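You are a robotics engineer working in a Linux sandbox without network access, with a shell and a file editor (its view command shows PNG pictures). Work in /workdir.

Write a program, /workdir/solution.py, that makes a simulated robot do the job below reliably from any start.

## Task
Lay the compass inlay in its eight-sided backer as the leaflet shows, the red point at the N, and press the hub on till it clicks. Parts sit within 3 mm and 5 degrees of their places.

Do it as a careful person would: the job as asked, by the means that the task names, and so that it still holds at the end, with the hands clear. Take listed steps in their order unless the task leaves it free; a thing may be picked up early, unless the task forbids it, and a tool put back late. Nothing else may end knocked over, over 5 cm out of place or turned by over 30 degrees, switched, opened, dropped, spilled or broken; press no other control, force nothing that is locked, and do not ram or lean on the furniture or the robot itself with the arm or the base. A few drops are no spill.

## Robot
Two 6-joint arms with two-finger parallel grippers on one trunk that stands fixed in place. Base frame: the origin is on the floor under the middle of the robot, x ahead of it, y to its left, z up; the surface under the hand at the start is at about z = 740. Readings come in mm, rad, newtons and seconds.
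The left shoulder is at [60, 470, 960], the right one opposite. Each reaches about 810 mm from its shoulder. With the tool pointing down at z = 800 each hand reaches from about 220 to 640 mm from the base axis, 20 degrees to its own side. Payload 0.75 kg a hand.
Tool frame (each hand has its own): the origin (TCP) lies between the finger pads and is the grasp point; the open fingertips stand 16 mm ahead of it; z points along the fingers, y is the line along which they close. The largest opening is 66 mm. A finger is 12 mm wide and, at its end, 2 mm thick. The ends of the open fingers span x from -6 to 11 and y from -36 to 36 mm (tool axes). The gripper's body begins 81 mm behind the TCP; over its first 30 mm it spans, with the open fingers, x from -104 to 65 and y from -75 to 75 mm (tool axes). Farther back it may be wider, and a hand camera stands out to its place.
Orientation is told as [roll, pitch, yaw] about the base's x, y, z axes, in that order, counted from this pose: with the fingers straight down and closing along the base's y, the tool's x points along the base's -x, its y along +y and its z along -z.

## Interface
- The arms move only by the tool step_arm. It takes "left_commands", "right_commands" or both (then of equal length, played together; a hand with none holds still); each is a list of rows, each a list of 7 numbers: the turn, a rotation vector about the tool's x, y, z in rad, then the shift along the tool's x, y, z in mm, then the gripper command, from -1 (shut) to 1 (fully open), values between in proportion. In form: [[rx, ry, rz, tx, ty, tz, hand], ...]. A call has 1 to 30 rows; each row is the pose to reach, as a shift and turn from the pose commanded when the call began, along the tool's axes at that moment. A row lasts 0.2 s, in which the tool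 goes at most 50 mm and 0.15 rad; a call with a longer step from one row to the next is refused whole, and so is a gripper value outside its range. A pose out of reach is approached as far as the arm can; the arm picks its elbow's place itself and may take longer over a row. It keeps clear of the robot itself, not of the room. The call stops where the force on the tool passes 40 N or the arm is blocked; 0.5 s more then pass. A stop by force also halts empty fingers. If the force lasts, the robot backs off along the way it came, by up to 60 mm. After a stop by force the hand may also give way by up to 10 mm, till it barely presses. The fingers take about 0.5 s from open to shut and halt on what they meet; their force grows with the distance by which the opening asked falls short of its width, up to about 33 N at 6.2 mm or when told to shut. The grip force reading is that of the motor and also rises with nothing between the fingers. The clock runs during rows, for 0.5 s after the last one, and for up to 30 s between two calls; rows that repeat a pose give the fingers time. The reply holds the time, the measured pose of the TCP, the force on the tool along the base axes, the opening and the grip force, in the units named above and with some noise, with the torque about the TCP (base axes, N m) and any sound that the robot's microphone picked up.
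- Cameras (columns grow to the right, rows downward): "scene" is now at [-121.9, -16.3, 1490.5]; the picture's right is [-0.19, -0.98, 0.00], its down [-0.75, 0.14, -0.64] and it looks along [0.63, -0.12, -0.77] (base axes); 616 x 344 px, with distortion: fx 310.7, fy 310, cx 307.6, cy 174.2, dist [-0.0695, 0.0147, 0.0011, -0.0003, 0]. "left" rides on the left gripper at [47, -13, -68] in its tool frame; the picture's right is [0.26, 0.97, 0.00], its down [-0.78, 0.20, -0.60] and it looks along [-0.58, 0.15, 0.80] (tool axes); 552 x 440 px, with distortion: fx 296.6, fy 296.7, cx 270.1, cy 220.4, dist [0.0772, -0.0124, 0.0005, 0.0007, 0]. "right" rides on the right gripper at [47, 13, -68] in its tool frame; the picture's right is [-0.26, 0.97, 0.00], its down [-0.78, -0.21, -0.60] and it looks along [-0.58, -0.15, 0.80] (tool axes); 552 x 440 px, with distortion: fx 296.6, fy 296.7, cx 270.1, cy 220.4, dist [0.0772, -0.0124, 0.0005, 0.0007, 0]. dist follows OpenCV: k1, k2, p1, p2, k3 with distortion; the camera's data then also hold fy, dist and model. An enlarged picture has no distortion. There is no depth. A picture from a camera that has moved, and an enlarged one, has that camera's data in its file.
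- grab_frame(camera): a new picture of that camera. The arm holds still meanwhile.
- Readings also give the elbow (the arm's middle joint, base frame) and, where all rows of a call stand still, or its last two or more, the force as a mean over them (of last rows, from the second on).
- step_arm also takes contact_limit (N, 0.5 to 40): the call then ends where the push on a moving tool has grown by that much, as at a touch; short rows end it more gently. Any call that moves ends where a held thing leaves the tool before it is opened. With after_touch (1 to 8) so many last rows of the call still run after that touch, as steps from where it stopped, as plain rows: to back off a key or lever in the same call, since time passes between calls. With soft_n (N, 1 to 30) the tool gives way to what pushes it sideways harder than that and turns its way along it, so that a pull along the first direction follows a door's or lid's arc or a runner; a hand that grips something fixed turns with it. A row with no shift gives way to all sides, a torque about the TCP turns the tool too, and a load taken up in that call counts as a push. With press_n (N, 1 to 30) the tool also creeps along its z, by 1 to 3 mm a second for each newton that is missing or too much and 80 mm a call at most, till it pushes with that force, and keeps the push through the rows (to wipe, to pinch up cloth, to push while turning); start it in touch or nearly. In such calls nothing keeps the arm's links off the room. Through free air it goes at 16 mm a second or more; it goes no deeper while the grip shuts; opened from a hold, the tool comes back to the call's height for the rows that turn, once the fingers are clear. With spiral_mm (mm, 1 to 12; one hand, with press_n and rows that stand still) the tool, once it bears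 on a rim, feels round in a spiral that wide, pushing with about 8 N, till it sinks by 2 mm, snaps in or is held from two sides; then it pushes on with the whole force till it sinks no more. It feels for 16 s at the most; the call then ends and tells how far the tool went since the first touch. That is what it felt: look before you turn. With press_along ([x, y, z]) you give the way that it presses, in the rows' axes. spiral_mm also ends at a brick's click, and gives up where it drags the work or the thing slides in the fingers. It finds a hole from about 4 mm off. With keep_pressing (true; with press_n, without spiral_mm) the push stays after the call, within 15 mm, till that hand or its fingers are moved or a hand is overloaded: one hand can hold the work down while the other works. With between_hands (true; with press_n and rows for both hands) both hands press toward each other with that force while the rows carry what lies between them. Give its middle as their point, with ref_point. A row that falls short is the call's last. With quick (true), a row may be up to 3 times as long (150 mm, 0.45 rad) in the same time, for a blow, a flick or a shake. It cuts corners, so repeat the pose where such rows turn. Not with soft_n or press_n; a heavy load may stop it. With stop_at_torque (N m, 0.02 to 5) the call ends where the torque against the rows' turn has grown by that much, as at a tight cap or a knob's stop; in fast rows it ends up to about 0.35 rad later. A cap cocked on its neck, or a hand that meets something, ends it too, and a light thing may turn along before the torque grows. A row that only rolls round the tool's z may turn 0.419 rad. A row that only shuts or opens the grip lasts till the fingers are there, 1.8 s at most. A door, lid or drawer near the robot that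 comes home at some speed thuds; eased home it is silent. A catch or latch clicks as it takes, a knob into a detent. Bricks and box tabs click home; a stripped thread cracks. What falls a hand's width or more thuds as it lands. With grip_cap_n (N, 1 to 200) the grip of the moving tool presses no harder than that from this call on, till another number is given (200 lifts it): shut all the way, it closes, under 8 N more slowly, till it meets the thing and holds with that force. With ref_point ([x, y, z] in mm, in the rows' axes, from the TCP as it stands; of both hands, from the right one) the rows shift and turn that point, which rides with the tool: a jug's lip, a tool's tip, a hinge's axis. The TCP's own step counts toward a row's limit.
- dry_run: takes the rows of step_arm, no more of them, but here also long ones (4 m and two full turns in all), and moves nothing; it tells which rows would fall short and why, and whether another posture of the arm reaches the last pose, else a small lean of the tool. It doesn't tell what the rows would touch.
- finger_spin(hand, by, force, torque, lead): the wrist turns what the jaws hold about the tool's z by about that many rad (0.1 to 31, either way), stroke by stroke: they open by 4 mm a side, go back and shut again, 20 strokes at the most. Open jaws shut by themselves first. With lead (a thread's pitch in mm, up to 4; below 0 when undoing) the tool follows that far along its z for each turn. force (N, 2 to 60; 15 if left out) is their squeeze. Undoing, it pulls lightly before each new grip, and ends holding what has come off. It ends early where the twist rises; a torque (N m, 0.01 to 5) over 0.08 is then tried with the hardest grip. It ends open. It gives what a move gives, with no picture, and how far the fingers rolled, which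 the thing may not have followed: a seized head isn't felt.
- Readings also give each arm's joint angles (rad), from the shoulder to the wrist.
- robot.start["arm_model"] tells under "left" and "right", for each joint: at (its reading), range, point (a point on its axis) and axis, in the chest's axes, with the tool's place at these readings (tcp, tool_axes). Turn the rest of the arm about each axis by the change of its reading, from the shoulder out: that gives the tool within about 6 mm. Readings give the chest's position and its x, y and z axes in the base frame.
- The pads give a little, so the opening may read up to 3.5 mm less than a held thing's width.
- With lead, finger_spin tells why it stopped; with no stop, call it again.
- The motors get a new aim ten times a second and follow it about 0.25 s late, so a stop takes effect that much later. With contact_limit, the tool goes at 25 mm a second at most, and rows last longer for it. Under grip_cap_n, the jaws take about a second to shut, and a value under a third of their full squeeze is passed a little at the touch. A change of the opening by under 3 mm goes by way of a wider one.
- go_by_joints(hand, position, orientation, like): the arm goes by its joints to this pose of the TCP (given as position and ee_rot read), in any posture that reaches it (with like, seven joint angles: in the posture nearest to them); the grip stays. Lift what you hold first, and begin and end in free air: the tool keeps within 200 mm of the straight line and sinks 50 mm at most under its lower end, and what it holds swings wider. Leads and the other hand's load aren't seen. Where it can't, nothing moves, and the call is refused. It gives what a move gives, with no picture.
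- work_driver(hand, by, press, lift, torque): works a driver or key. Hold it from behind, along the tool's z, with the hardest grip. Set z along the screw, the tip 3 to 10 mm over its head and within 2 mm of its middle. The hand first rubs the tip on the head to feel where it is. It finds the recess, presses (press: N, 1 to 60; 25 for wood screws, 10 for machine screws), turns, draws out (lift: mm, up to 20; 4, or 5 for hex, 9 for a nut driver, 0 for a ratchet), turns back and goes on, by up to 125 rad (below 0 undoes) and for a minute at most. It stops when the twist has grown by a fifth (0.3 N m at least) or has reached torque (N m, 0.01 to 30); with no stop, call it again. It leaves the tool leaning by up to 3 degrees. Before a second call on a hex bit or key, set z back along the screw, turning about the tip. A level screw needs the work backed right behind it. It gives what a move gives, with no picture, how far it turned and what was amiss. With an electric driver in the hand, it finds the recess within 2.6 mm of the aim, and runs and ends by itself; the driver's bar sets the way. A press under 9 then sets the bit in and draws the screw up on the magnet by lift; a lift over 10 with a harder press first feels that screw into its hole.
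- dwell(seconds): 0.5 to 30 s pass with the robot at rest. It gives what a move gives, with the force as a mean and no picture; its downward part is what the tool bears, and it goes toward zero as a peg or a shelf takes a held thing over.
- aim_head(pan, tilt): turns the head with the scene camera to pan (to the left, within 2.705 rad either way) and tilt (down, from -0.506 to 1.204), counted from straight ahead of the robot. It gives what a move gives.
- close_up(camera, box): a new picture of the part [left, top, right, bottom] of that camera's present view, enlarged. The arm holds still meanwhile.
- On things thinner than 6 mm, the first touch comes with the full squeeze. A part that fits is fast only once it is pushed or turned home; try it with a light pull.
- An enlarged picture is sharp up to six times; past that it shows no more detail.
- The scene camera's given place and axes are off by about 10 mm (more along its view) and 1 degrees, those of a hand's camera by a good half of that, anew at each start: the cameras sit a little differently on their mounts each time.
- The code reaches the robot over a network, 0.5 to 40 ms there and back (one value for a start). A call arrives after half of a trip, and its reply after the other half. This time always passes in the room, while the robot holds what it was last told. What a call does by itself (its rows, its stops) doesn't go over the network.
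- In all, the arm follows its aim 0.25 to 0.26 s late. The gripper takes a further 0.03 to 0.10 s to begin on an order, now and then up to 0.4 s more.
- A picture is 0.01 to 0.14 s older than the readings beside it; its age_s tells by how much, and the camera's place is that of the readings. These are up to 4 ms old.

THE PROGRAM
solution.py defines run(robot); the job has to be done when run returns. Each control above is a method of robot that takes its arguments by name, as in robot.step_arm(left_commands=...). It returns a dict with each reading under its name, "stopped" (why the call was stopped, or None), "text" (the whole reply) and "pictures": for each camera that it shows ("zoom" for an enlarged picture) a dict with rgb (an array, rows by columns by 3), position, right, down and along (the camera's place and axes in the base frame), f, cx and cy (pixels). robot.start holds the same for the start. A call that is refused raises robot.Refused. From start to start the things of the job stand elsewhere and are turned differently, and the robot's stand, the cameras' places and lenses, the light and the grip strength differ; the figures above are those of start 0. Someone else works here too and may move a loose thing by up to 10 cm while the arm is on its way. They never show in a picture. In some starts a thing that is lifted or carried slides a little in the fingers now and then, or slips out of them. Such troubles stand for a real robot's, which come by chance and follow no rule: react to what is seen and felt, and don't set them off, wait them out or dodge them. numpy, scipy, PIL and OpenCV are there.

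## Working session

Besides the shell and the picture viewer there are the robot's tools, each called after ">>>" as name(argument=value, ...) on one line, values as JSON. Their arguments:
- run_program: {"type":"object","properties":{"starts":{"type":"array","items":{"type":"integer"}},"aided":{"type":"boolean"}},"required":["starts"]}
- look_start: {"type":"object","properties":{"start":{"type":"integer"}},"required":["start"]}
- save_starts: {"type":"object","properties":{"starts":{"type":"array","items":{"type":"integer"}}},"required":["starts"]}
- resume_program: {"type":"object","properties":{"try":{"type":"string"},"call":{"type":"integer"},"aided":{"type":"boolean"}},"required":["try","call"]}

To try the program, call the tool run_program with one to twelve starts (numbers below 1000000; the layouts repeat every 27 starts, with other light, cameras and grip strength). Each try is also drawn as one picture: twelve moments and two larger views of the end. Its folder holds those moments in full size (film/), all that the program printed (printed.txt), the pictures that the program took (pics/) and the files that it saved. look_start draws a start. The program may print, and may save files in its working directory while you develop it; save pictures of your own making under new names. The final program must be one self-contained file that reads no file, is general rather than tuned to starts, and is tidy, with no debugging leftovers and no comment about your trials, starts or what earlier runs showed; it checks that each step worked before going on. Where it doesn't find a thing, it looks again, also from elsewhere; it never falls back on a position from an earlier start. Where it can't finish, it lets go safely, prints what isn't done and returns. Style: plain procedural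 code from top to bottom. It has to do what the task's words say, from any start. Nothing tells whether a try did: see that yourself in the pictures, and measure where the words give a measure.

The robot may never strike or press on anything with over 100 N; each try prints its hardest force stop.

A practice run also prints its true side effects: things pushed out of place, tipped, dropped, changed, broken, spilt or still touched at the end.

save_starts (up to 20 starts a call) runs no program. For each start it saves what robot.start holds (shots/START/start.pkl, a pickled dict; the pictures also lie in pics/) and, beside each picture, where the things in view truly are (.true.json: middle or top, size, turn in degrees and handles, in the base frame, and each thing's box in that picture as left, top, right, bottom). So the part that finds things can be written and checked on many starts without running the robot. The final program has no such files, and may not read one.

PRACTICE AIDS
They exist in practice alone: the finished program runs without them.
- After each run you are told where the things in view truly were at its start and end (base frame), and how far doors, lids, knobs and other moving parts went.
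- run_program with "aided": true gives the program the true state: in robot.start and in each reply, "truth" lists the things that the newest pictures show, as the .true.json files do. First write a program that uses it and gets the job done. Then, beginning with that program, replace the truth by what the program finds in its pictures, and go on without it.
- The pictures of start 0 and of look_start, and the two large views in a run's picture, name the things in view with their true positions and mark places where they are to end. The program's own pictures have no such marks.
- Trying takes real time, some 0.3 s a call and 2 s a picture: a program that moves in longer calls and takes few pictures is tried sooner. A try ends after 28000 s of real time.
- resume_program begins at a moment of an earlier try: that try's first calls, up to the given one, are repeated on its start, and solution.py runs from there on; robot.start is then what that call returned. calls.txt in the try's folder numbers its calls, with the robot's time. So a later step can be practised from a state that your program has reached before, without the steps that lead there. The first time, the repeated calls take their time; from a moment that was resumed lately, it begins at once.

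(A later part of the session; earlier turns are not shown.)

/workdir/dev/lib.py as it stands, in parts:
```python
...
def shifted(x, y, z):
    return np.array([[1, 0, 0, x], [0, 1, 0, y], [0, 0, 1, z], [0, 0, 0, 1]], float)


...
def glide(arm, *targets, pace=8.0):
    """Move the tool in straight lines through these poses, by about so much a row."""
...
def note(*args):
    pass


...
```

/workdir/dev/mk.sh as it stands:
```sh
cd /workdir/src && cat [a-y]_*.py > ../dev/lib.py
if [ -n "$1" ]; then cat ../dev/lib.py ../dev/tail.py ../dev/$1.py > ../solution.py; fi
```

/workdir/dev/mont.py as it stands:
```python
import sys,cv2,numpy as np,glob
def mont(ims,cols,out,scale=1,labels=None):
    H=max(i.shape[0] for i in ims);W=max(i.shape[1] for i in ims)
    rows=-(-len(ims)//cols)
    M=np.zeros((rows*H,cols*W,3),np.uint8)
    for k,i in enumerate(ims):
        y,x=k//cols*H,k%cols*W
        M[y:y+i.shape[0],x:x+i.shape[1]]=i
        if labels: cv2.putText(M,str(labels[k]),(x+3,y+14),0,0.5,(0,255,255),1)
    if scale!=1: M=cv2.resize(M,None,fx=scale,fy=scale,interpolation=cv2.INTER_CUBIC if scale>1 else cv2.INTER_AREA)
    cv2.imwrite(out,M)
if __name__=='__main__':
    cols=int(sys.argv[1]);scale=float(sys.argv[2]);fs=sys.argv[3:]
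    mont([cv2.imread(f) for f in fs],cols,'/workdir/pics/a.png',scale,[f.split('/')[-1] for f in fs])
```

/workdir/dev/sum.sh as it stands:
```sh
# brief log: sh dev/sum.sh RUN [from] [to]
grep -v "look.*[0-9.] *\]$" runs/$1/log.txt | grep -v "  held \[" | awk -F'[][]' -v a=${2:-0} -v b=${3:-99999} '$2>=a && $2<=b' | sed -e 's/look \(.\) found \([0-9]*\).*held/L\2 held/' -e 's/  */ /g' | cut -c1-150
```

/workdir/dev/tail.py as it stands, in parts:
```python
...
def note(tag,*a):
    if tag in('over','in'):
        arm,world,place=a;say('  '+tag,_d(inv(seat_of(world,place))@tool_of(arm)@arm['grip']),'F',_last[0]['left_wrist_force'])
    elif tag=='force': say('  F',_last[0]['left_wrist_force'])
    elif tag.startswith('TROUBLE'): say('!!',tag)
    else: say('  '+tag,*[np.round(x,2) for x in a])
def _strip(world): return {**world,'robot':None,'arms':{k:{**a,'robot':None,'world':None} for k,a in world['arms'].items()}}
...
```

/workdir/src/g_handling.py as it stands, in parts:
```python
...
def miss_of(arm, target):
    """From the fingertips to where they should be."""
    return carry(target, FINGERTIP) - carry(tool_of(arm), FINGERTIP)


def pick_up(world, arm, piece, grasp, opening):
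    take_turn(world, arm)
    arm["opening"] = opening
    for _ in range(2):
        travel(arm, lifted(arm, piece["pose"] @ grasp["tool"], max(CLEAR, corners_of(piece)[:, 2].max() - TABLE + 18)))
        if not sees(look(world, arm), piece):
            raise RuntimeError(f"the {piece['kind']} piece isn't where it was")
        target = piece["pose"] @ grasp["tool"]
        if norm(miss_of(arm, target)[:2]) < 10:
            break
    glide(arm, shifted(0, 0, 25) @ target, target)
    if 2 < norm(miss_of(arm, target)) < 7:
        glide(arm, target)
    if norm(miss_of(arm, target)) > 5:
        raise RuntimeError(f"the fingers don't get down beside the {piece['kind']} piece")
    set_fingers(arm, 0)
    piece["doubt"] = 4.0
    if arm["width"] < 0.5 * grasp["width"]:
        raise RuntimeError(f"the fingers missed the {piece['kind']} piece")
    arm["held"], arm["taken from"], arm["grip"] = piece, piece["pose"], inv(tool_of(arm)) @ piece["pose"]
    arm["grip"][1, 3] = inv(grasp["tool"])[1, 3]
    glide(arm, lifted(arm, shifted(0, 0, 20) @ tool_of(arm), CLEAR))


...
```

```bash
cd /workdir && sed -i 's/np.round(x,2) for x in a/np.round(np.array(x,float),2) for x in a/' dev/tail.py && sh dev/mk.sh main0 && cut -c1-170 runs/020_start3/log.txt | head -40; cut -c1-170 runs/020_start2/log.txt | head -34 | tail -20
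```

```text
[12] survey 18 backer [572 -57   0   0] missing [] strays [] 47s
[15]   look r found 5  off [0. 0. 0.] [ 0. -0. -0.]
[17]   look r found 7  off [-0.  0. -0.] [ 0.1 -0.  -0.1]
[19]   look r found 8  off [-0. -0. -0.] [-0.1  0.   0. ]
[21]   look r found 5  off [-0. -0. -0.] [ 0.  0. -0.]
[23]   look r found 4  off [ 0.2 -0.1  0. ] [-0.  -0.1  0.6]
[26]   route 8 20 [  6.8  65.3  37.4   7.6  19.6 209.  189.7   0. ]
[29]   look l found 8  off [0. 0. 0.] [ 0. -0.  0.]
[31]   look l found 8  off [0. 0. 0.] [ 0.1 -0.   0.3]
[34]   look l found 9  off [ 0.  0. -0.] [ 0.  -0.1 -0. ]
[36]   look l found 4  off [0.  0.1 0. ] [-0.   0.1  0.2]
[38]   look l found 3  off [-0.1 -0.1 -0. ] [-0.   0.   0.2]
[38] pick l north [633 151   0   6] lean [14. -0.] at [-8.   0.   8.3] open 51.0
[41]   look l found 5  off [ 0.1 -0.   0. ] [-0.  -0.1  0.1]
[43] !! TROUBLE the fingers don't get down beside the north piece
[58] survey 18 backer [572 -57   0   0] missing [] strays [] 138s
[58] pick l north [633 151   0   6] lean [14. -0.] at [-8.   0.   8.3] open 51.0
[58]   route 8 20 [218.6  50.3  61.9   7.6  15.7 181.1 183.1   0. ]
[61]   look l found 5  off [0.  0.  0.1] [0.  0.1 0.2]
[65]   w 30.3 of 29.1
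[66]   held [0.9]
[66]   look l found 4  off [ 0. -0.  0.] [-0.1 -0.   0.2] held True w 30.3 chg [-0.2 -1.4  0.   0.2 -0.   2. ]
[66] Traceback (most recent call last):
  File "solution.py", line 1664, in run
    try: _run(Proxy(robot))
         ~~~~^^^^^^^^^^^^^^
  File "solution.py", line 1585, in run
    if not next_step(world):
           ~~~~~~~~~^^^^^^^
  File "solution.py", line 1544, in next_step
    bring_backer(world)
    ~~~~~~~~~~~~^^^^^^^
  File "solution.py", line 1416, in bring_backer
    move_aside(world, max(blocking, key=lambda piece: norm(piece["pose"][:2, 3] - goal)))
    ~~~~~~~~~~^^^^^^^^^^^^^^^^^^^^^^^^^^^^^^^^^^^^^^^^^^^^^^^^^^^^^^^^^^^^^^^^^^^^^^^^^^^
  File "solution.py", line 1333, in move_aside
    return put_down(world, arm, grasps if piece is wanted else ())
  File "solution.py", line 1307, in put_down
    note("put", spot[:2, 3], np.degrees(yaw_of(spot)), spot is arm["taken from"])
    ~~~~^^^^^^^^^^^^^^^^^^^^^^^^^^^^^^^^^^^^^^^^^^^^^^^^^^^^^^^^^^^^^^^^^^^^^^^^^
[46] !! TROUBLE stopped in row 7 (left hand): the held thing left the tool; the commanded pose is now the measured one
[62] survey 18 backer [568  -8   0   0] missing [] strays [] 134s
[62] pick l north [632 211   0  11] lean [ 7. -0.] at [-8.  0.  9.] open 51.0
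[62]   route 2 20 [212.9   0. ]
[66]   look l found 4  off [ 0.  -0.   0.1] [ 0.  -0.1  0.1]
[69]   w 29.5 of 29.1
[70]   held [0.9]
[70]   look l found 3  off [-0.1  0.1 -0. ] [-0.1  0.1 -0.1] held True w 29.5 chg [ 0.1 -1.   0.  -0.7 -0.  -0.3]
[70] Traceback (most recent call last):
  File "solution.py", line 1664, in run
    try: _run(Proxy(robot))
         ~~~~^^^^^^^^^^^^^^
  File "solution.py", line 1585, in run
    if not next_step(world):
           ~~~~~~~~~^^^^^^^
  File "solution.py", line 1544, in next_step
    bring_backer(world)
    ~~~~~~~~~~~~^^^^^^^
  File "solution.py", line 1416, in bring_backer
    move_aside(world, max(blocking, key=lambda piece: norm(piece["pose"][:2, 3] - goal)))
```

```bash
cd /workdir && python3 - <<'E'
import re
p='src/g_handling.py';s=open(p).read()
s=s.replace('''    glide(arm, shifted(0, 0, 25) @ target, target)
    if 2 < norm(miss_of(arm, target)) < 7:
        glide(arm, target)
''','''    glide(arm, shifted(0, 0, 25) @ target, target)
    note("miss", miss_of(arm, target))
    if 2 < norm(miss_of(arm, target)) < 7:
        glide(arm, target)
        note("miss", miss_of(arm, target))
''')
open(p,'w').write(s)
E
sh dev/mk.sh main0; grep -n "" runs/020_start3/calls.txt | sed -n 41,45p | cut -c1-300
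```

```text
41:41 122.6 s grab_frame
42:42 125.1 s step_arm
43:43 126.1 s step_arm
44:44 127.0 s step_arm
45:45 129.0 s step_arm
```

>>> run_program(starts=[0,2,3,5,6,7])

```text
start 0: the program ran to its end; ended at 1882 s after 891 calls; force stops 0; side effects: none; picture: runs/021_start0/film.png
truly, at the start (base frame, mm): north point middle [675.0, 211.0, 751.0], turned -83.0 degrees; long point middle [564.0, 268.0, 751.0], turned -93.0 degrees; long point middle [745.0, 279.0, 751.0], turned -95.0 degrees; long point middle [560.0, 447.0, 751.0], turned -107.0 degrees; short point middle [456.0, 222.0, 751.0], turned -113.0 degrees; short point middle [507.0, 319.0, 751.0], turned 92.0 degrees; short point middle [350.0, 299.0, 751.0], turned -4.0 degrees; short point middle [456.0, 415.0, 751.0], turned -94.0 degrees; brown border piece middle [455.0, -208.0, 751.0], turned 167.0 degrees; orange border piece middle [715.0, -280.0, 751.0], turned -2.0 degrees; brown border piece middle [492.0, -368.0, 751.0], turned -1.0 degrees; orange border piece middle [639.0, -431.0, 751.0], turned 31.0 degrees; brown border piece middle [405.0, -283.0, 751.0], turned 11.0 degrees; orange border piece middle [654.0, -202.0, 751.0], turned -8.0 degrees; brown border piece middle [657.0, -342.0, 751.0], turned 3.0 degrees; orange border piece middle [336.0, -387.0, 751.0], turned -161.0 degrees
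truly, at the end (base frame, mm): north point middle [453.0, 182.0, 763.0], turned -90.0 degrees; long point middle [318.0, 184.0, 763.0], turned 89.0 degrees; long point middle [385.0, 116.0, 763.0], turned 180.0 degrees; long point middle [386.0, 251.0, 763.0], turned -1.0 degrees; short point middle [346.0, 224.0, 763.0], turned 44.0 degrees; short point middle [424.0, 143.0, 763.0], turned -136.0 degrees; short point middle [426.0, 222.0, 763.0], turned -46.0 degrees; short point middle [345.0, 144.0, 763.0], turned 134.0 degrees; brown border piece middle [520.0, 182.0, 763.0], turned -91.0 degrees; orange border piece middle [291.0, 89.0, 763.0], turned 135.0 degrees; brown border piece middle [251.0, 185.0, 763.0], turned 89.0 degrees; orange border piece middle [480.0, 88.0, 763.0], turned -135.0 degrees; brown border piece middle [387.0, 318.0, 763.0], turned -1.0 degrees; orange border piece middle [482.0, 277.0, 763.0], turned -45.0 degrees; brown border piece middle [385.0, 49.0, 763.0], turned 179.0 degrees; orange border piece middle [292.0, 279.0, 763.0], turned 44.0 degrees
Trouble: the short piece isn't where it was
Trouble: the fingers don't get down beside the brown piece
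Trouble: the hub piece doesn't show over its place
Trouble: the hub piece doesn't show over its place
Trouble: the hub piece doesn't show over its place
Trouble: a move is out of the left arm's reach
Trouble: a move is out of the left arm's reach
Trouble: a move is out of the left arm's reach
Trouble: a move is out of the left arm's reach
Trouble: a move is out of the left arm's reach
Trouble: a move is out of the left arm's reach
Trouble: a move is out of the left arm's reach
Trouble: a move is out of the left arm's reach
Trouble: a move is out of the left arm's reach
Trouble: a move is out of the left arm's reach
Not done: putting the backer back

start 2: the program ran to its end; ended at 1674 s after 783 calls; force stops 0; side effects: none; picture: runs/021_start2/film.png
truly, at the start (base frame, mm): north point middle [625.0, 220.0, 751.0], turned -78.0 degrees; long point middle [585.0, 282.0, 751.0], turned -92.0 degrees; long point middle [724.0, 310.0, 751.0], turned -63.0 degrees; long point middle [530.0, 404.0, 751.0], turned -94.0 degrees; short point middle [506.0, 190.0, 751.0], turned -86.0 degrees; short point middle [414.0, 294.0, 751.0], turned 174.0 degrees; short point middle [486.0, 282.0, 751.0], turned -111.0 degrees; short point middle [330.0, 317.0, 751.0], turned -59.0 degrees; brown border piece middle [316.0, -49.0, 751.0], turned -86.0 degrees; orange border piece middle [669.0, -275.0, 751.0], turned 5.0 degrees; brown border piece middle [508.0, -269.0, 751.0], turned -5.0 degrees; orange border piece middle [546.0, -449.0, 751.0], turned 93.0 degrees; brown border piece middle [289.0, -219.0, 751.0], turned 112.0 degrees; orange border piece middle [614.0, -191.0, 751.0], turned 2.0 degrees; brown border piece middle [706.0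, -388.0, 751.0], turned -97.0 degrees; orange border piece middle [325.0, -343.0, 751.0], turned -31.0 degrees
truly, at the end (base frame, mm): north point middle [451.0, 194.0, 763.0], turned -92.0 degrees; long point middle [316.0, 198.0, 763.0], turned 88.0 degrees; long point middle [382.0, 128.0, 763.0], turned 179.0 degrees; long point middle [385.0, 264.0, 763.0], turned -1.0 degrees; short point middle [345.0, 237.0, 763.0], turned 43.0 degrees; short point middle [343.0, 157.0, 763.0], turned 134.0 degrees; short point middle [422.0, 155.0, 763.0], turned -137.0 degrees; short point middle [425.0, 234.0, 763.0], turned -46.0 degrees; brown border piece middle [518.0, 193.0, 763.0], turned -91.0 degrees; orange border piece middle [288.0, 103.0, 763.0], turned 133.0 degrees; brown border piece middle [250.0, 200.0, 763.0], turned 88.0 degrees; orange border piece middle [477.0, 100.0, 763.0], turned -137.0 degrees; brown border piece middle [387.0, 330.0, 763.0], turned -2.0 degrees; orange border piece middle [292.0, 293.0, 763.0], turned 44.0 degrees; brown border piece middle [381.0, 62.0, 763.0], turned 178.0 degrees; orange border piece middle [481.0, 288.0, 763.0], turned -46.0 degrees
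Trouble: the hub piece doesn't show over its place
Trouble: a move is out of the left arm's reach
Trouble: a move is out of the left arm's reach
Trouble: a move is out of the left arm's reach
Trouble: a move is out of the left arm's reach
Trouble: a move is out of the left arm's reach
Trouble: a move is out of the left arm's reach
Trouble: a move is out of the left arm's reach
Trouble: a move is out of the left arm's reach
Trouble: a move is out of the left arm's reach
Trouble: a move is out of the left arm's reach
Not done: putting the backer back

start 3: the program ran to its end; ended at 1853 s after 831 calls; force stops 0; side effects: none; picture: runs/021_start3/film.png
truly, at the start (base frame, mm): north point middle [624.0, 158.0, 751.0], turned -84.0 degrees; long point middle [654.0, 224.0, 751.0], turned -95.0 degrees; long point middle [561.0, 291.0, 751.0], turned 87.0 degrees; long point middle [551.0, 428.0, 751.0], turned 121.0 degrees; short point middle [503.0, 171.0, 751.0], turned -90.0 degrees; short point middle [399.0, 142.0, 751.0], turned -88.0 degrees; short point middle [387.0, 278.0, 751.0], turned 119.0 degrees; short point middle [460.0, 332.0, 751.0], turned 14.0 degrees; brown border piece middle [560.0, -249.0, 751.0], turned 179.0 degrees; orange border piece middle [743.0, -300.0, 751.0], turned -4.0 degrees; brown border piece middle [322.0, -268.0, 751.0], turned 141.0 degrees; orange border piece middle [649.0, -457.0, 751.0], turned 6.0 degrees; brown border piece middle [677.0, -533.0, 751.0], turned -158.0 degrees; orange border piece middle [550.0, -315.0, 751.0], turned 179.0 degrees; brown border piece middle [720.0, -361.0, 751.0], turned 5.0 degrees; orange border piece middle [429.0, -437.0, 751.0], turned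 5.0 degrees
truly, at the end (base frame, mm): north point middle [448.0, 191.0, 763.0], turned -94.0 degrees; long point middle [376.0, 128.0, 763.0], turned 176.0 degrees; long point middle [385.0, 263.0, 763.0], turned -4.0 degrees; long point middle [314.0, 200.0, 763.0], turned 86.0 degrees; short point middle [423.0, 232.0, 763.0], turned -49.0 degrees; short point middle [417.0, 153.0, 763.0], turned -139.0 degrees; short point middle [338.0, 159.0, 763.0], turned 131.0 degrees; short point middle [344.0, 237.0, 763.0], turned 41.0 degrees; brown border piece middle [390.0, 330.0, 763.0], turned -4.0 degrees; orange border piece middle [281.0, 107.0, 763.0], turned 131.0 degrees; brown border piece middle [515.0, 187.0, 763.0], turned -94.0 degrees; orange border piece middle [469.0, 95.0, 763.0], turned -139.0 degrees; brown border piece middle [372.0, 61.0, 763.0], turned 176.0 degrees; orange border piece middle [482.0, 283.0, 763.0], turned -49.0 degrees; brown border piece middle [247.0, 204.0, 763.0], turned 86.0 degrees; orange border piece middle [292.0, 296.0, 763.0], turned 41.0 degrees
Trouble: a move is out of the left arm's reach
Trouble: a move is out of the left arm's reach
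Trouble: a move is out of the left arm's reach
Trouble: a move is out of the left arm's reach
Trouble: a move is out of the left arm's reach
Trouble: a move is out of the left arm's reach
Trouble: a move is out of the left arm's reach
Trouble: a move is out of the left arm's reach
Trouble: a move is out of the left arm's reach
Trouble: a move is out of the left arm's reach
Not done: putting the backer back

start 5: the program ran to its end; ended at 574 s after 305 calls; force stops 0; side effects: none; picture: runs/021_start5/film.png
truly, at the start (base frame, mm): north point middle [577.0, 169.0, 751.0], turned -84.0 degrees; long point middle [668.0, 238.0, 751.0], turned -113.0 degrees; long point middle [599.0, 371.0, 751.0], turned 58.0 degrees; long point middle [750.0, 358.0, 751.0], turned 171.0 degrees; short point middle [422.0, 141.0, 751.0], turned -95.0 degrees; short point middle [414.0, 218.0, 751.0], turned -86.0 degrees; short point middle [438.0, 295.0, 751.0], turned -79.0 degrees; short point middle [400.0, 368.0, 751.0], turned 61.0 degrees; brown border piece middle [468.0, -257.0, 751.0], turned 10.0 degrees; orange border piece middle [689.0, -351.0, 751.0], turned 14.0 degrees; brown border piece middle [472.0, -395.0, 751.0], turned 1.0 degrees; orange border piece middle [647.0, -532.0, 751.0], turned -174.0 degrees; brown border piece middle [416.0, -324.0, 751.0], turned -6.0 degrees; orange border piece middle [741.0, -250.0, 751.0], turned -3.0 degrees; brown border piece middle [640.0, -445.0, 751.0], turned -26.0 degrees; orange border piece middle [499.0, -478.0, 751.0], turned -2.0 degrees
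truly, at the end (base frame, mm): north point middle [452.0, 176.0, 763.0], turned -93.0 degrees; long point middle [318.0, 183.0, 763.0], turned 87.0 degrees; long point middle [388.0, 247.0, 763.0], turned -3.0 degrees; long point middle [750.0, 358.0, 751.0], turned 171.0 degrees; short point middle [327.0, 395.0, 751.0], turned -90.0 degrees; short point middle [341.0, 491.0, 751.0], turned -113.0 degrees; short point middle [497.0, 408.0, 751.0], turned -90.0 degrees; short point middle [393.0, 423.0, 751.0], turned 67.0 degrees; brown border piece middle [468.0, -257.0, 751.0], turned 10.0 degrees; orange border piece middle [689.0, -351.0, 751.0], turned 14.0 degrees; brown border piece middle [472.0, -395.0, 751.0], turned 1.0 degrees; orange border piece middle [647.0, -532.0, 751.0], turned -174.0 degrees; brown border piece middle [416.0, -324.0, 751.0], turned -6.0 degrees; orange border piece middle [741.0, -250.0, 751.0], turned -3.0 degrees; brown border piece middle [640.0, -445.0, 751.0], turned -26.0 degrees; orange border piece middle [499.0, -478.0, 751.0], turned -2.0 degrees
Trouble: no hand can take the long piece
Trouble: no hand can take the long piece
Trouble: no hand can take the long piece
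Trouble: no hand can take the long piece
Trouble: no hand can take the long piece
Trouble: no hand can take the long piece
Trouble: no hand can take the long piece
Trouble: no hand can take the long piece
Trouble: no hand can take the long piece
Trouble: no hand can take the long piece
Not done: long, short, short, short, short, brown, brown, brown, brown, orange, orange, orange, orange, hub

start 6: the program ran to its end; ended at 1615 s after 759 calls; force stops 0; side effects: none; picture: runs/021_start6/film.png
truly, at the start (base frame, mm): north point middle [666.0, 197.0, 751.0], turned -91.0 degrees; long point middle [671.0, 253.0, 751.0], turned -89.0 degrees; long point middle [705.0, 368.0, 751.0], turned -155.0 degrees; long point middle [631.0, 519.0, 751.0], turned -88.0 degrees; short point middle [503.0, 209.0, 751.0], turned -119.0 degrees; short point middle [462.0, 286.0, 751.0], turned -78.0 degrees; short point middle [597.0, 333.0, 751.0], turned -86.0 degrees; short point middle [415.0, 450.0, 751.0], turned 156.0 degrees; brown border piece middle [318.0, -71.0, 751.0], turned -20.0 degrees; orange border piece middle [633.0, -285.0, 751.0], turned 171.0 degrees; brown border piece middle [466.0, -346.0, 751.0], turned 23.0 degrees; orange border piece middle [599.0, -449.0, 751.0], turned 100.0 degrees; brown border piece middle [384.0, -235.0, 751.0], turned -154.0 degrees; orange border piece middle [650.0, -213.0, 751.0], turned 4.0 degrees; brown border piece middle [623.0, -343.0, 751.0], turned 0.0 degrees; orange border piece middle [429.0, -471.0, 751.0], turned 28.0 degrees
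truly, at the end (base frame, mm): north point middle [454.0, 201.0, 763.0], turned -92.0 degrees; long point middle [319.0, 205.0, 763.0], turned 88.0 degrees; long point middle [385.0, 135.0, 763.0], turned 178.0 degrees; long point middle [388.0, 270.0, 763.0], turned -1.0 degrees; short point middle [345.0, 164.0, 763.0], turned 133.0 degrees; short point middle [427.0, 241.0, 763.0], turned -47.0 degrees; short point middle [425.0, 162.0, 763.0], turned -137.0 degrees; short point middle [349.0, 243.0, 763.0], turned 44.0 degrees; brown border piece middle [520.0, 199.0, 763.0], turned -92.0 degrees; orange border piece middle [294.0, 300.0, 763.0], turned 43.0 degrees; brown border piece middle [252.0, 207.0, 763.0], turned 88.0 degrees; orange border piece middle [478.0, 105.0, 763.0], turned -137.0 degrees; brown border piece middle [390.0, 337.0, 763.0], turned -2.0 degrees; orange border piece middle [484.0, 294.0, 763.0], turned -47.0 degrees; brown border piece middle [382.0, 68.0, 763.0], turned 178.0 degrees; orange border piece middle [289.0, 110.0, 763.0], turned 133.0 degrees
Trouble: stopped in row 1 (right hand): the held thing left the tool; the commanded pose is now the measured one
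Trouble: a move is out of the left arm's reach
Trouble: a move is out of the left arm's reach
Trouble: a move is out of the left arm's reach
Trouble: a move is out of the left arm's reach
Trouble: a move is out of the left arm's reach
Trouble: a move is out of the left arm's reach
Trouble: a move is out of the left arm's reach
Trouble: a move is out of the left arm's reach
Trouble: a move is out of the left arm's reach
Trouble: a move is out of the left arm's reach
Not done: putting the backer back

start 7: the program ran to its end; ended at 1525 s after 717 calls; force stops 0; side effects: none; picture: runs/021_start7/film.png
truly, at the start (base frame, mm): north point middle [640.0, 200.0, 751.0], turned -91.0 degrees; long point middle [732.0, 257.0, 751.0], turned -85.0 degrees; long point middle [705.0, 351.0, 751.0], turned -109.0 degrees; long point middle [727.0, 459.0, 751.0], turned -136.0 degrees; short point middle [428.0, 214.0, 751.0], turned -108.0 degrees; short point middle [568.0, 263.0, 751.0], turned -113.0 degrees; short point middle [517.0, 348.0, 751.0], turned -106.0 degrees; short point middle [415.0, 420.0, 751.0], turned -86.0 degrees; brown border piece middle [321.0, -1.0, 751.0], turned 111.0 degrees; orange border piece middle [509.0, -282.0, 751.0], turned -68.0 degrees; brown border piece middle [498.0, -486.0, 751.0], turned -158.0 degrees; orange border piece middle [657.0, -455.0, 751.0], turned 58.0 degrees; brown border piece middle [323.0, -224.0, 751.0], turned -114.0 degrees; orange border piece middle [705.0, -264.0, 751.0], turned -162.0 degrees; brown border piece middle [634.0, -333.0, 751.0], turned -3.0 degrees; orange border piece middle [522.0, -404.0, 751.0], turned -10.0 degrees
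truly, at the end (base frame, mm): north point middle [454.0, 185.0, 763.0], turned -92.0 degrees; long point middle [385.0, 119.0, 763.0], turned 179.0 degrees; long point middle [388.0, 254.0, 763.0], turned -1.0 degrees; long point middle [319.0, 188.0, 763.0], turned 89.0 degrees; short point middle [348.0, 226.0, 763.0], turned 44.0 degrees; short point middle [425.0, 146.0, 763.0], turned -136.0 degrees; short point middle [346.0, 147.0, 763.0], turned 134.0 degrees; short point middle [427.0, 225.0, 763.0], turned -46.0 degrees; brown border piece middle [520.0, 185.0, 763.0], turned -91.0 degrees; orange border piece middle [483.0, 280.0, 763.0], turned -46.0 degrees; brown border piece middle [384.0, 52.0, 763.0], turned 179.0 degrees; orange border piece middle [480.0, 91.0, 763.0], turned -136.0 degrees; brown border piece middle [388.0, 321.0, 763.0], turned -1.0 degrees; orange border piece middle [293.0, 283.0, 763.0], turned 44.0 degrees; brown border piece middle [252.0, 190.0, 763.0], turned 89.0 degrees; orange border piece middle [291.0, 93.0, 763.0], turned 134.0 degrees
Trouble: a move is out of the left arm's reach
Trouble: a move is out of the left arm's reach
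Trouble: a move is out of the left arm's reach
Trouble: a move is out of the left arm's reach
Trouble: a move is out of the left arm's reach
Trouble: a move is out of the left arm's reach
Trouble: a move is out of the left arm's reach
Trouble: a move is out of the left arm's reach
Trouble: a move is out of the left arm's reach
Trouble: a move is out of the left arm's reach
Not done: putting the backer back
```

View /workdir/runs/021_start0/film.png

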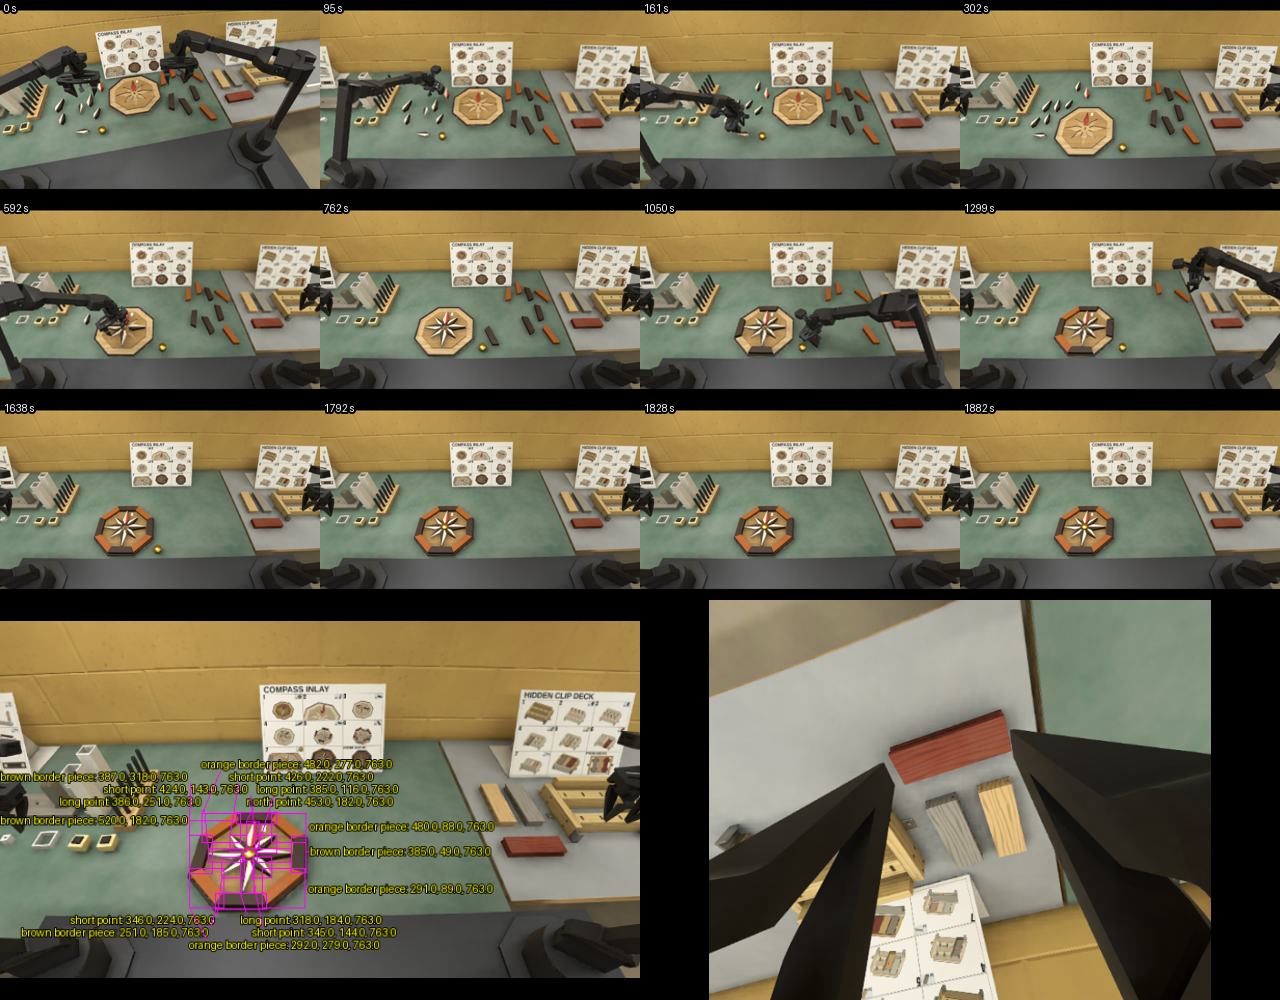

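```bash
cd /workdir; for s in 0; do sh dev/sum.sh 021_start$s 640 | head -70; done
```

```text
[640] miss [ 0.5 -0.7 0.7]
[642] w 36.4 of 37.4
[645] over [-0.1 0.2 -0.1 -0.7 0.1 23.3] F [0.7, -1.2, 1.1]
[646] in [-0.7 -0.9 0.4 7.2 1.2 5.2] F [1.1, 2.9, 16.8]
[648] !! TROUBLE the hub piece doesn't show over its place
[652] put [544. 336.] 0.0 0.0
[668] survey 18 backer [392 192 0 0] missing [] strays [] 1238s
[668] pick l hub [542 336 0 -1] lean [0. 0.] at [ 0. 0. 21.5] open 59.0
[668] route 2.0 20.0 [138.4 0. ]
[672] miss [0.8 0.5 0.5]
[674] w 36.5 of 37.4
[677] over [-0.1 -0. -0.1 -0.8 0.3 23.4] F [0.4, -0.1, 1.2]
[678] in [-0.7 -1. 0.2 6.2 0.3 6. ] F [0.5, 3.7, 19.5]
[680] !! TROUBLE the hub piece doesn't show over its place
[684] put [278. 14.] 0.0 0.0
[700] survey 18 backer [392 192 0 0] missing [] strays [] 1290s
[700] pick l hub [267 11 0 12] lean [ 0. -0.] at [ 0. 0. 21.5] open 59.0
[704] miss [ 0.4 -0.1 -0.1]
[706] w 36.5 of 37.4
[709] over [-0.1 0.2 -0.1 -1. 0.2 22.9] F [-0.4, 0.3, 0.7]
[710] in [-0.8 -1.1 0.2 7. -0.3 5.6] F [1.8, 2.1, 17.1]
[713] over [ 0.2 0.2 0.2 -0.3 1.1 23.5] F [0.5, -0.5, 1.2]
[714] REPLY step_arm None ['heard: snap']
[714] in [-0.3 -0.1 -0.2 1.8 -0.6 -2.1] F [1.9, -2.1, 3.8]
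[718] check 0.28 -0.3 [-0.2 0. ] [ 0.8 114. ]
[718] == checkpoint 17 1339s
[730] survey 18 backer [392 192 0 0] missing [] strays [] 1348s
[733] !! TROUBLE a move is out of the left arm's reach
[747] survey 18 backer [392 192 0 0] missing [] strays [] 1366s
[750] !! TROUBLE a move is out of the left arm's reach
[764] survey 18 backer [392 192 0 0] missing [] strays [] 1381s
[767] !! TROUBLE a move is out of the left arm's reach
[781] survey 18 backer [392 192 0 0] missing [] strays [] 1396s
[784] !! TROUBLE a move is out of the left arm's reach
[798] survey 18 backer [392 192 0 0] missing [] strays [] 1411s
[801] !! TROUBLE a move is out of the left arm's reach
[815] survey 18 backer [392 192 0 0] missing [] strays [] 1427s
[818] !! TROUBLE a move is out of the left arm's reach
[832] survey 18 backer [392 192 0 0] missing [] strays [] 1442s
[835] !! TROUBLE a move is out of the left arm's reach
[849] survey 18 backer [392 192 0 0] missing [] strays [] 1458s
[852] !! TROUBLE a move is out of the left arm's reach
[866] survey 18 backer [392 192 0 0] missing [] strays [] 1473s
[869] !! TROUBLE a move is out of the left arm's reach
[883] survey 18 backer [392 192 0 0] missing [] strays [] 1487s
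[886] !! TROUBLE a move is out of the left arm's reach
[891] END 1495s
```

```bash
cd /workdir && for s in 0 2 3 6 7; do echo "-- $s"; awk '/== checkpoint 16/{f=1} /== checkpoint 17/{f=0} f' runs/021_start$s/log.txt | grep -v "look.*[0-9.] *\]$" | sed -e 's/look \(.\) found \([0-9]*\).*held/L\2 held/' -e 's/  */ /g' | cut -c1-150 | grep -v survey | grep -v route; done
```

```text
-- 0
[592] == checkpoint 16 1117s
[604] pick l hub [278 -13 0 -1] lean [0. 0.] at [ 0. 0. 21.5] open 59.0
[608] miss [ 0.1 -0.1 -0.6]
[610] w 36.6 of 37.4
[612] held [0.6 0.6 0.3 0.4]
[613] over [-0.1 0. -0.2 -0.6 -0.3 23.1] F [0.8, -0.1, 1.8]
[614] in [-0.8 -0.9 0.4 7.4 0.2 5.5] F [1.0, 2.0, 16.9]
[616] held [0.3 0.5 0.4 0.3]
[616] !! TROUBLE the hub piece doesn't show over its place
[620] held [0.4 0.5 0.4 0.3]
[620] put [544. 336.] 0.0 0.0
[636] pick l hub [529 336 0 -2] lean [0. 0.] at [ 0. 0. 21.5] open 59.0
[640] miss [ 0.5 -0.7 0.7]
[642] w 36.4 of 37.4
[644] held [0.6 0.6 0.6 0.5]
[645] over [-0.1 0.2 -0.1 -0.7 0.1 23.3] F [0.7, -1.2, 1.1]
[646] in [-0.7 -0.9 0.4 7.2 1.2 5.2] F [1.1, 2.9, 16.8]
[648] held [0.3 0.5 0.5 0.4]
[648] !! TROUBLE the hub piece doesn't show over its place
[652] held [0.3 0.6 0.6 0.5]
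[652] put [544. 336.] 0.0 0.0
[668] pick l hub [542 336 0 -1] lean [0. 0.] at [ 0. 0. 21.5] open 59.0
[672] miss [0.8 0.5 0.5]
[674] w 36.5 of 37.4
[676] held [0.6 0.6 0.6 0.5]
[677] over [-0.1 -0. -0.1 -0.8 0.3 23.4] F [0.4, -0.1, 1.2]
[678] in [-0.7 -1. 0.2 6.2 0.3 6. ] F [0.5, 3.7, 19.5]
[680] held [0.4 0.5 0.4 0.3]
[680] !! TROUBLE the hub piece doesn't show over its place
[684] held [0.4 0.5 0.5 0.3]
[684] put [278. 14.] 0.0 0.0
[700] pick l hub [267 11 0 12] lean [ 0. -0.] at [ 0. 0. 21.5] open 59.0
[704] miss [ 0.4 -0.1 -0.1]
[706] w 36.5 of 37.4
[708] held [0.6 0.6 0.6 0.5]
[709] over [-0.1 0.2 -0.1 -1. 0.2 22.9] F [-0.4, 0.3, 0.7]
[710] in [-0.8 -1.1 0.2 7. -0.3 5.6] F [1.8, 2.1, 17.1]
[712] held [0.4 0.6 0.4 0.4]
[713] over [ 0.2 0.2 0.2 -0.3 1.1 23.5] F [0.5, -0.5, 1.2]
[714] REPLY step_arm None ['heard: snap']
[714] in [-0.3 -0.1 -0.2 1.8 -0.6 -2.1] F [1.9, -2.1, 3.8]
[718] check 0.28 -0.3 [-0.2 0. ] [ 0.8 114. ]
-- 2
[552] == checkpoint 16 1078s
[564] pick l hub [333 421 0 -1] lean [-0. 0.] at [ 0. 0. 21.5] open 59.0
[568] miss [ 1. -0.5 1.3]
[570] w 36.6 of 37.4
[572] held [0.6 0.6 0.5 0.4]
[573] over [ 0.3 0.1 -0.2 -1.7 0.4 24.7] F [0.5, -0.3, 0.5]
[574] in [-0.8 -1.3 0.3 8. -1.1 8.7] F [-1.4, 3.4, 21.5]
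[576] held [0.4 0.5 0.1 0.3]
[576] !! TROUBLE the hub piece doesn't show over its place
[580] held [ 0.4 0.5 -0. 0.3]
[580] put [544. 336.] 0.0 0.0
[596] pick l hub [544 333 0 -3] lean [0. 0.] at [ 0. 0. 21.5] open 59.0
[600] miss [-0.8 0.1 0.2]
[602] w 36.7 of 37.4
[604] held [0.6 0.5 0.1 0.3]
[605] over [ 0.2 0.3 0.1 -0.5 0.5 24.1] F [0.4, -0.9, 0.5]
[606] REPLY step_arm None ['heard: snap']
[606] in [ 0.1 0.1 0.2 -0.2 -0.2 -0.4] F [-3.6, 3.9, 14.1]
[610] check 0.05 -0.53 [-0.4 -0. ] [ 0.8 127. ]
-- 3
[632] == checkpoint 16 1208s
[644] pick l hub [277 -41 0 0] lean [0. 0.] at [ 0. 0. 21.5] open 59.0
[648] miss [-0.9 -0.5 -0.1]
[650] w 36.4 of 37.4
[652] held [0.7 0.6 0.1 0.5]
[653] over [ 0. -0.2 -0.2 -0.3 -0.1 22.3] F [0.3, -0.6, 1.9]
[654] REPLY step_arm None ['heard: snap']
[654] in [-0.2 -0.4 -0.1 1.2 -0. -1.7] F [-1.6, 3.0, 10.3]
[658] check 0.12 -0.38 [-0.4 0. ] [ 0.8 129. ]
-- 6
[560] == checkpoint 16 1051s
[572] pick l hub [333 506 0 -25] lean [0. 0.] at [ 0. 0. 21.5] open 59.0
[576] miss [ 1.5 -0.1 1.1]
[578] w 36.7 of 37.4
[580] held [0.6 0.6 0.1 0.5]
[581] over [ 0.2 -0. 0.1 -0.8 0.7 23.4] F [1.3, -0.1, 1.7]
[582] REPLY step_arm None ['heard: snap']
[582] in [-0. 0.1 0. -0.3 0.4 -0.1] F [-3.4, 2.5, 13.9]
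[586] check -0.25 -0.53 [-0. -0.] [ 0.7 140. ]
-- 7
[518] == checkpoint 16 1006s
[530] pick l hub [333 447 0 22] lean [-0. 0.] at [ 0. 0. 21.5] open 59.0
[534] miss [1.6 0.1 0.8]
[536] w 36.0 of 37.4
[538] held [0.6 0.6 0.5 0.5]
[539] over [ 0.1 -0.1 0.2 -0.4 1.1 22.5] F [-0.1, -0.1, 1.2]
[540] REPLY step_arm None ['heard: snap']
[540] in [-0.1 -0. -0. -0.3 0.1 0. ] F [-1.9, 3.0, 15.9]
[544] check 0.01 -0.6 [-0.4 0. ] [ 0.8 138. ]
```

```bash
cd /workdir && python3 dev/mont.py 2 1.15 runs/021_start0/dbg/0612.jpg runs/021_start0/dbg/0616.jpg runs/021_start0/dbg/0712.jpg runs/021_start3/dbg/0652.jpg; ls runs/021_start0/pics | sed -n 1,5p; ls runs/021_start0/pics | grep -E "^(61[0-9]|71[0-9])"
```

```text
000_left.json
000_left.png
000_right.json
000_right.png
000_scene.json
613_left.json
613_left.png
619_right.json
619_right.png
716_scene.json
716_scene.png
717_zoom.json
717_zoom.png
718_zoom.json
718_zoom.png
719_zoom.json
719_zoom.png
```

View /workdir/pics/a.png

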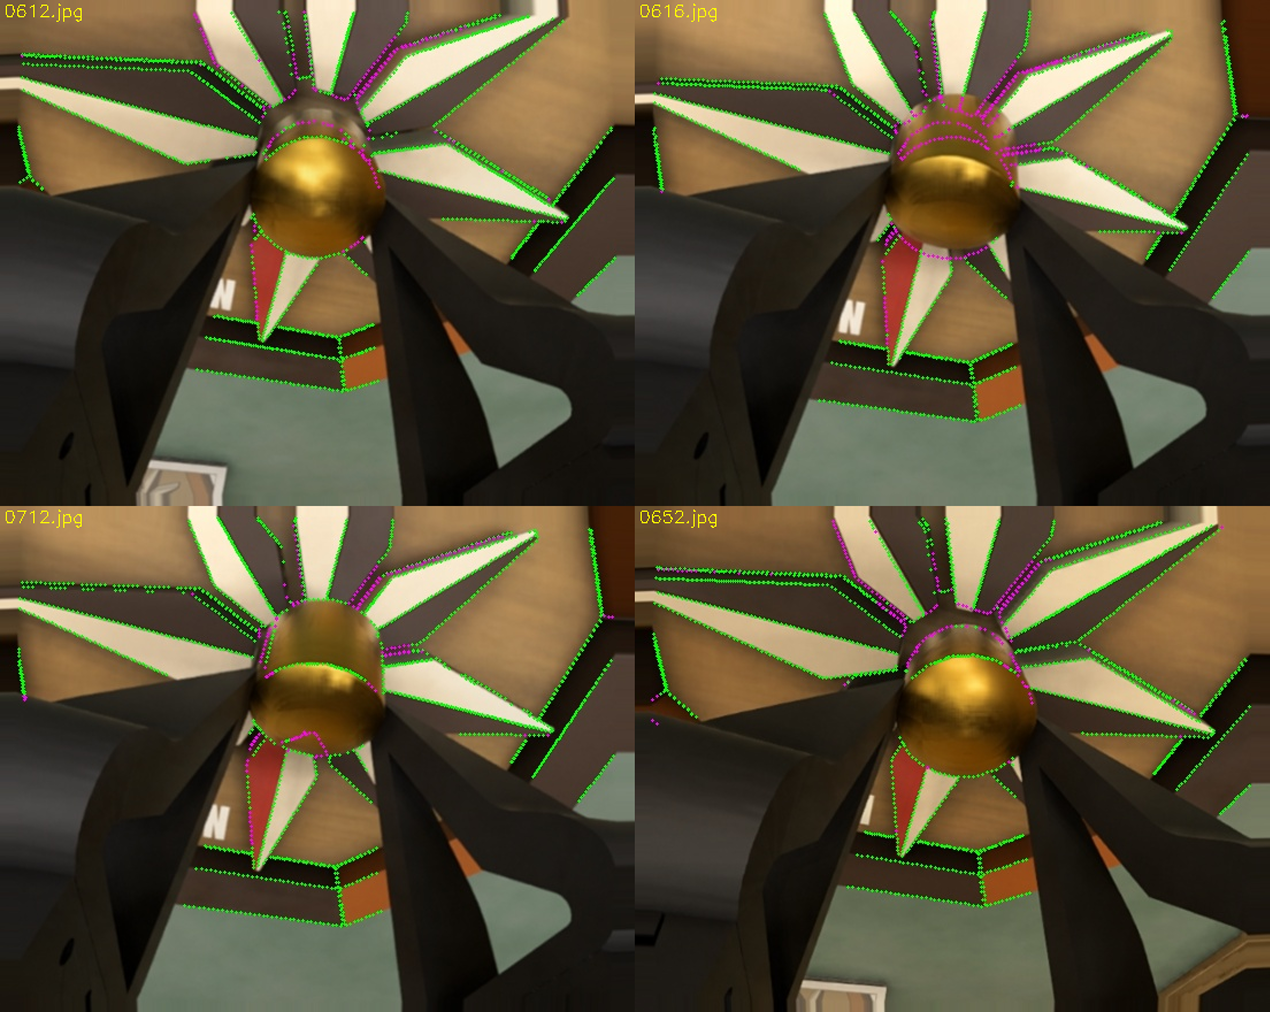

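```bash
cd /workdir && for s in 0 2 3 6 7; do echo "-- $s"; awk '/== checkpoint 16/{f=1} /== checkpoint 17/{f=0} f' runs/021_start$s/log.txt | grep -E "chg|  in " | sed -e 's/look \(.\) found \([0-9]*\).*held/L\2 held/' -e 's/  */ /g' | cut -c1-150 ; done; sed -n '608,616p' runs/021_start0/calls.txt; ls runs/021_start0/pics/*left.png | tail -32 | tr '\n' ' ' | sed 's/runs.021_start0.pics.//g'
```

```text
-- 0
[612] L1 held True w 36.6 chg [ 0.2 -8.2 -0. 6.3 0.4 -4.8]
[614] in [-0.8 -0.9 0.4 7.4 0.2 5.5] F [1.0, 2.0, 16.9]
[616] L1 held False w 36.6 chg [-0. -0. 0. 0. 0. 0.]
[620] L1 held False w 36.6 chg [-0. -0. 0. 0. 0. 0.]
[644] L1 held True w 36.4 chg [-0. -8.1 -0. 6.1 0.3 -4.7]
[646] in [-0.7 -0.9 0.4 7.2 1.2 5.2] F [1.1, 2.9, 16.8]
[648] L1 held False w 36.2 chg [ 0. -0. -0. 0. 0. 0.]
[652] L1 held True w 36.2 chg [ -0. 26.6 0. -12.1 -0. 7.9]
[676] L1 held True w 36.5 chg [-0.1 -6.4 0. 4.9 0.3 -4.1]
[678] in [-0.7 -1. 0.2 6.2 0.3 6. ] F [0.5, 3.7, 19.5]
[680] L1 held False w 36.5 chg [ 0. -0. 0. -0. 0. -0.]
[684] L1 held False w 36.5 chg [ 0. -0. 0. -0. 0. -0.]
[708] L1 held True w 36.5 chg [ 0.2 -8. -0. 6.4 0.4 -4.9]
[710] in [-0.8 -1.1 0.2 7. -0.3 5.6] F [1.8, 2.1, 17.1]
[712] L1 held True w 36.5 chg [ 0.8 27. -0.1 -12.5 0.1 7.9]
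[714] in [-0.3 -0.1 -0.2 1.8 -0.6 -2.1] F [1.9, -2.1, 3.8]
-- 2
[572] L1 held True w 36.6 chg [ 0.1 -0.4 -0. 1.1 0.1 0.1]
[574] in [-0.8 -1.3 0.3 8. -1.1 8.7] F [-1.4, 3.4, 21.5]
[576] L1 held False w 36.1 chg [-0. 0. -0. 0. 0. 0.]
[580] L1 held False w 36.1 chg [-0. 0. -0. 0. 0. 0.]
[604] L1 held True w 36.7 chg [-0.4 0.6 -0. -0.4 0. 0.6]
[606] in [ 0.1 0.1 0.2 -0.2 -0.2 -0.4] F [-3.6, 3.9, 14.1]
-- 3
[652] L1 held True w 36.4 chg [ 0.1 -1.2 -0. 1. 0.1 -0.7]
[654] in [-0.2 -0.4 -0.1 1.2 -0. -1.7] F [-1.6, 3.0, 10.3]
-- 6
[580] L1 held True w 36.7 chg [-0.2 1. -0. -0.2 -0. 0.8]
[582] in [-0. 0.1 0. -0.3 0.4 -0.1] F [-3.4, 2.5, 13.9]
-- 7
[538] L1 held True w 36.0 chg [-0. 0.2 0. -0.3 0. 0.3]
[540] in [-0.1 -0. -0. -0.3 0.1 0. ] F [-1.9, 3.0, 15.9]
608 1490.4 s step_arm
609 1491.7 s step_arm
610 1493.6 s step_arm
611 1497.9 s step_arm
612 1497.9 s grab_frame
613 1502.4 s step_arm
614 1506.0 s step_arm
615 1507.3 s step_arm
616 1507.3 s grab_frame
601_left.png 606_left.png 613_left.png 634_left.png 642_left.png 648_left.png 663_left.png 668_left.png 672_left.png 676_left.png 695_left.png 700_left.png 704_left.png 708_left.png 727_left.png 732_left.png 736_left.png 740_left.png 759_left.png 764_left.png 768_left.png 774_left.png 789_left.png 806_left.png 823_left.png 840_left.png 857_left.png 874_left.png 891_left.png 908_left.png 925_left.png 942_left.png 
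```

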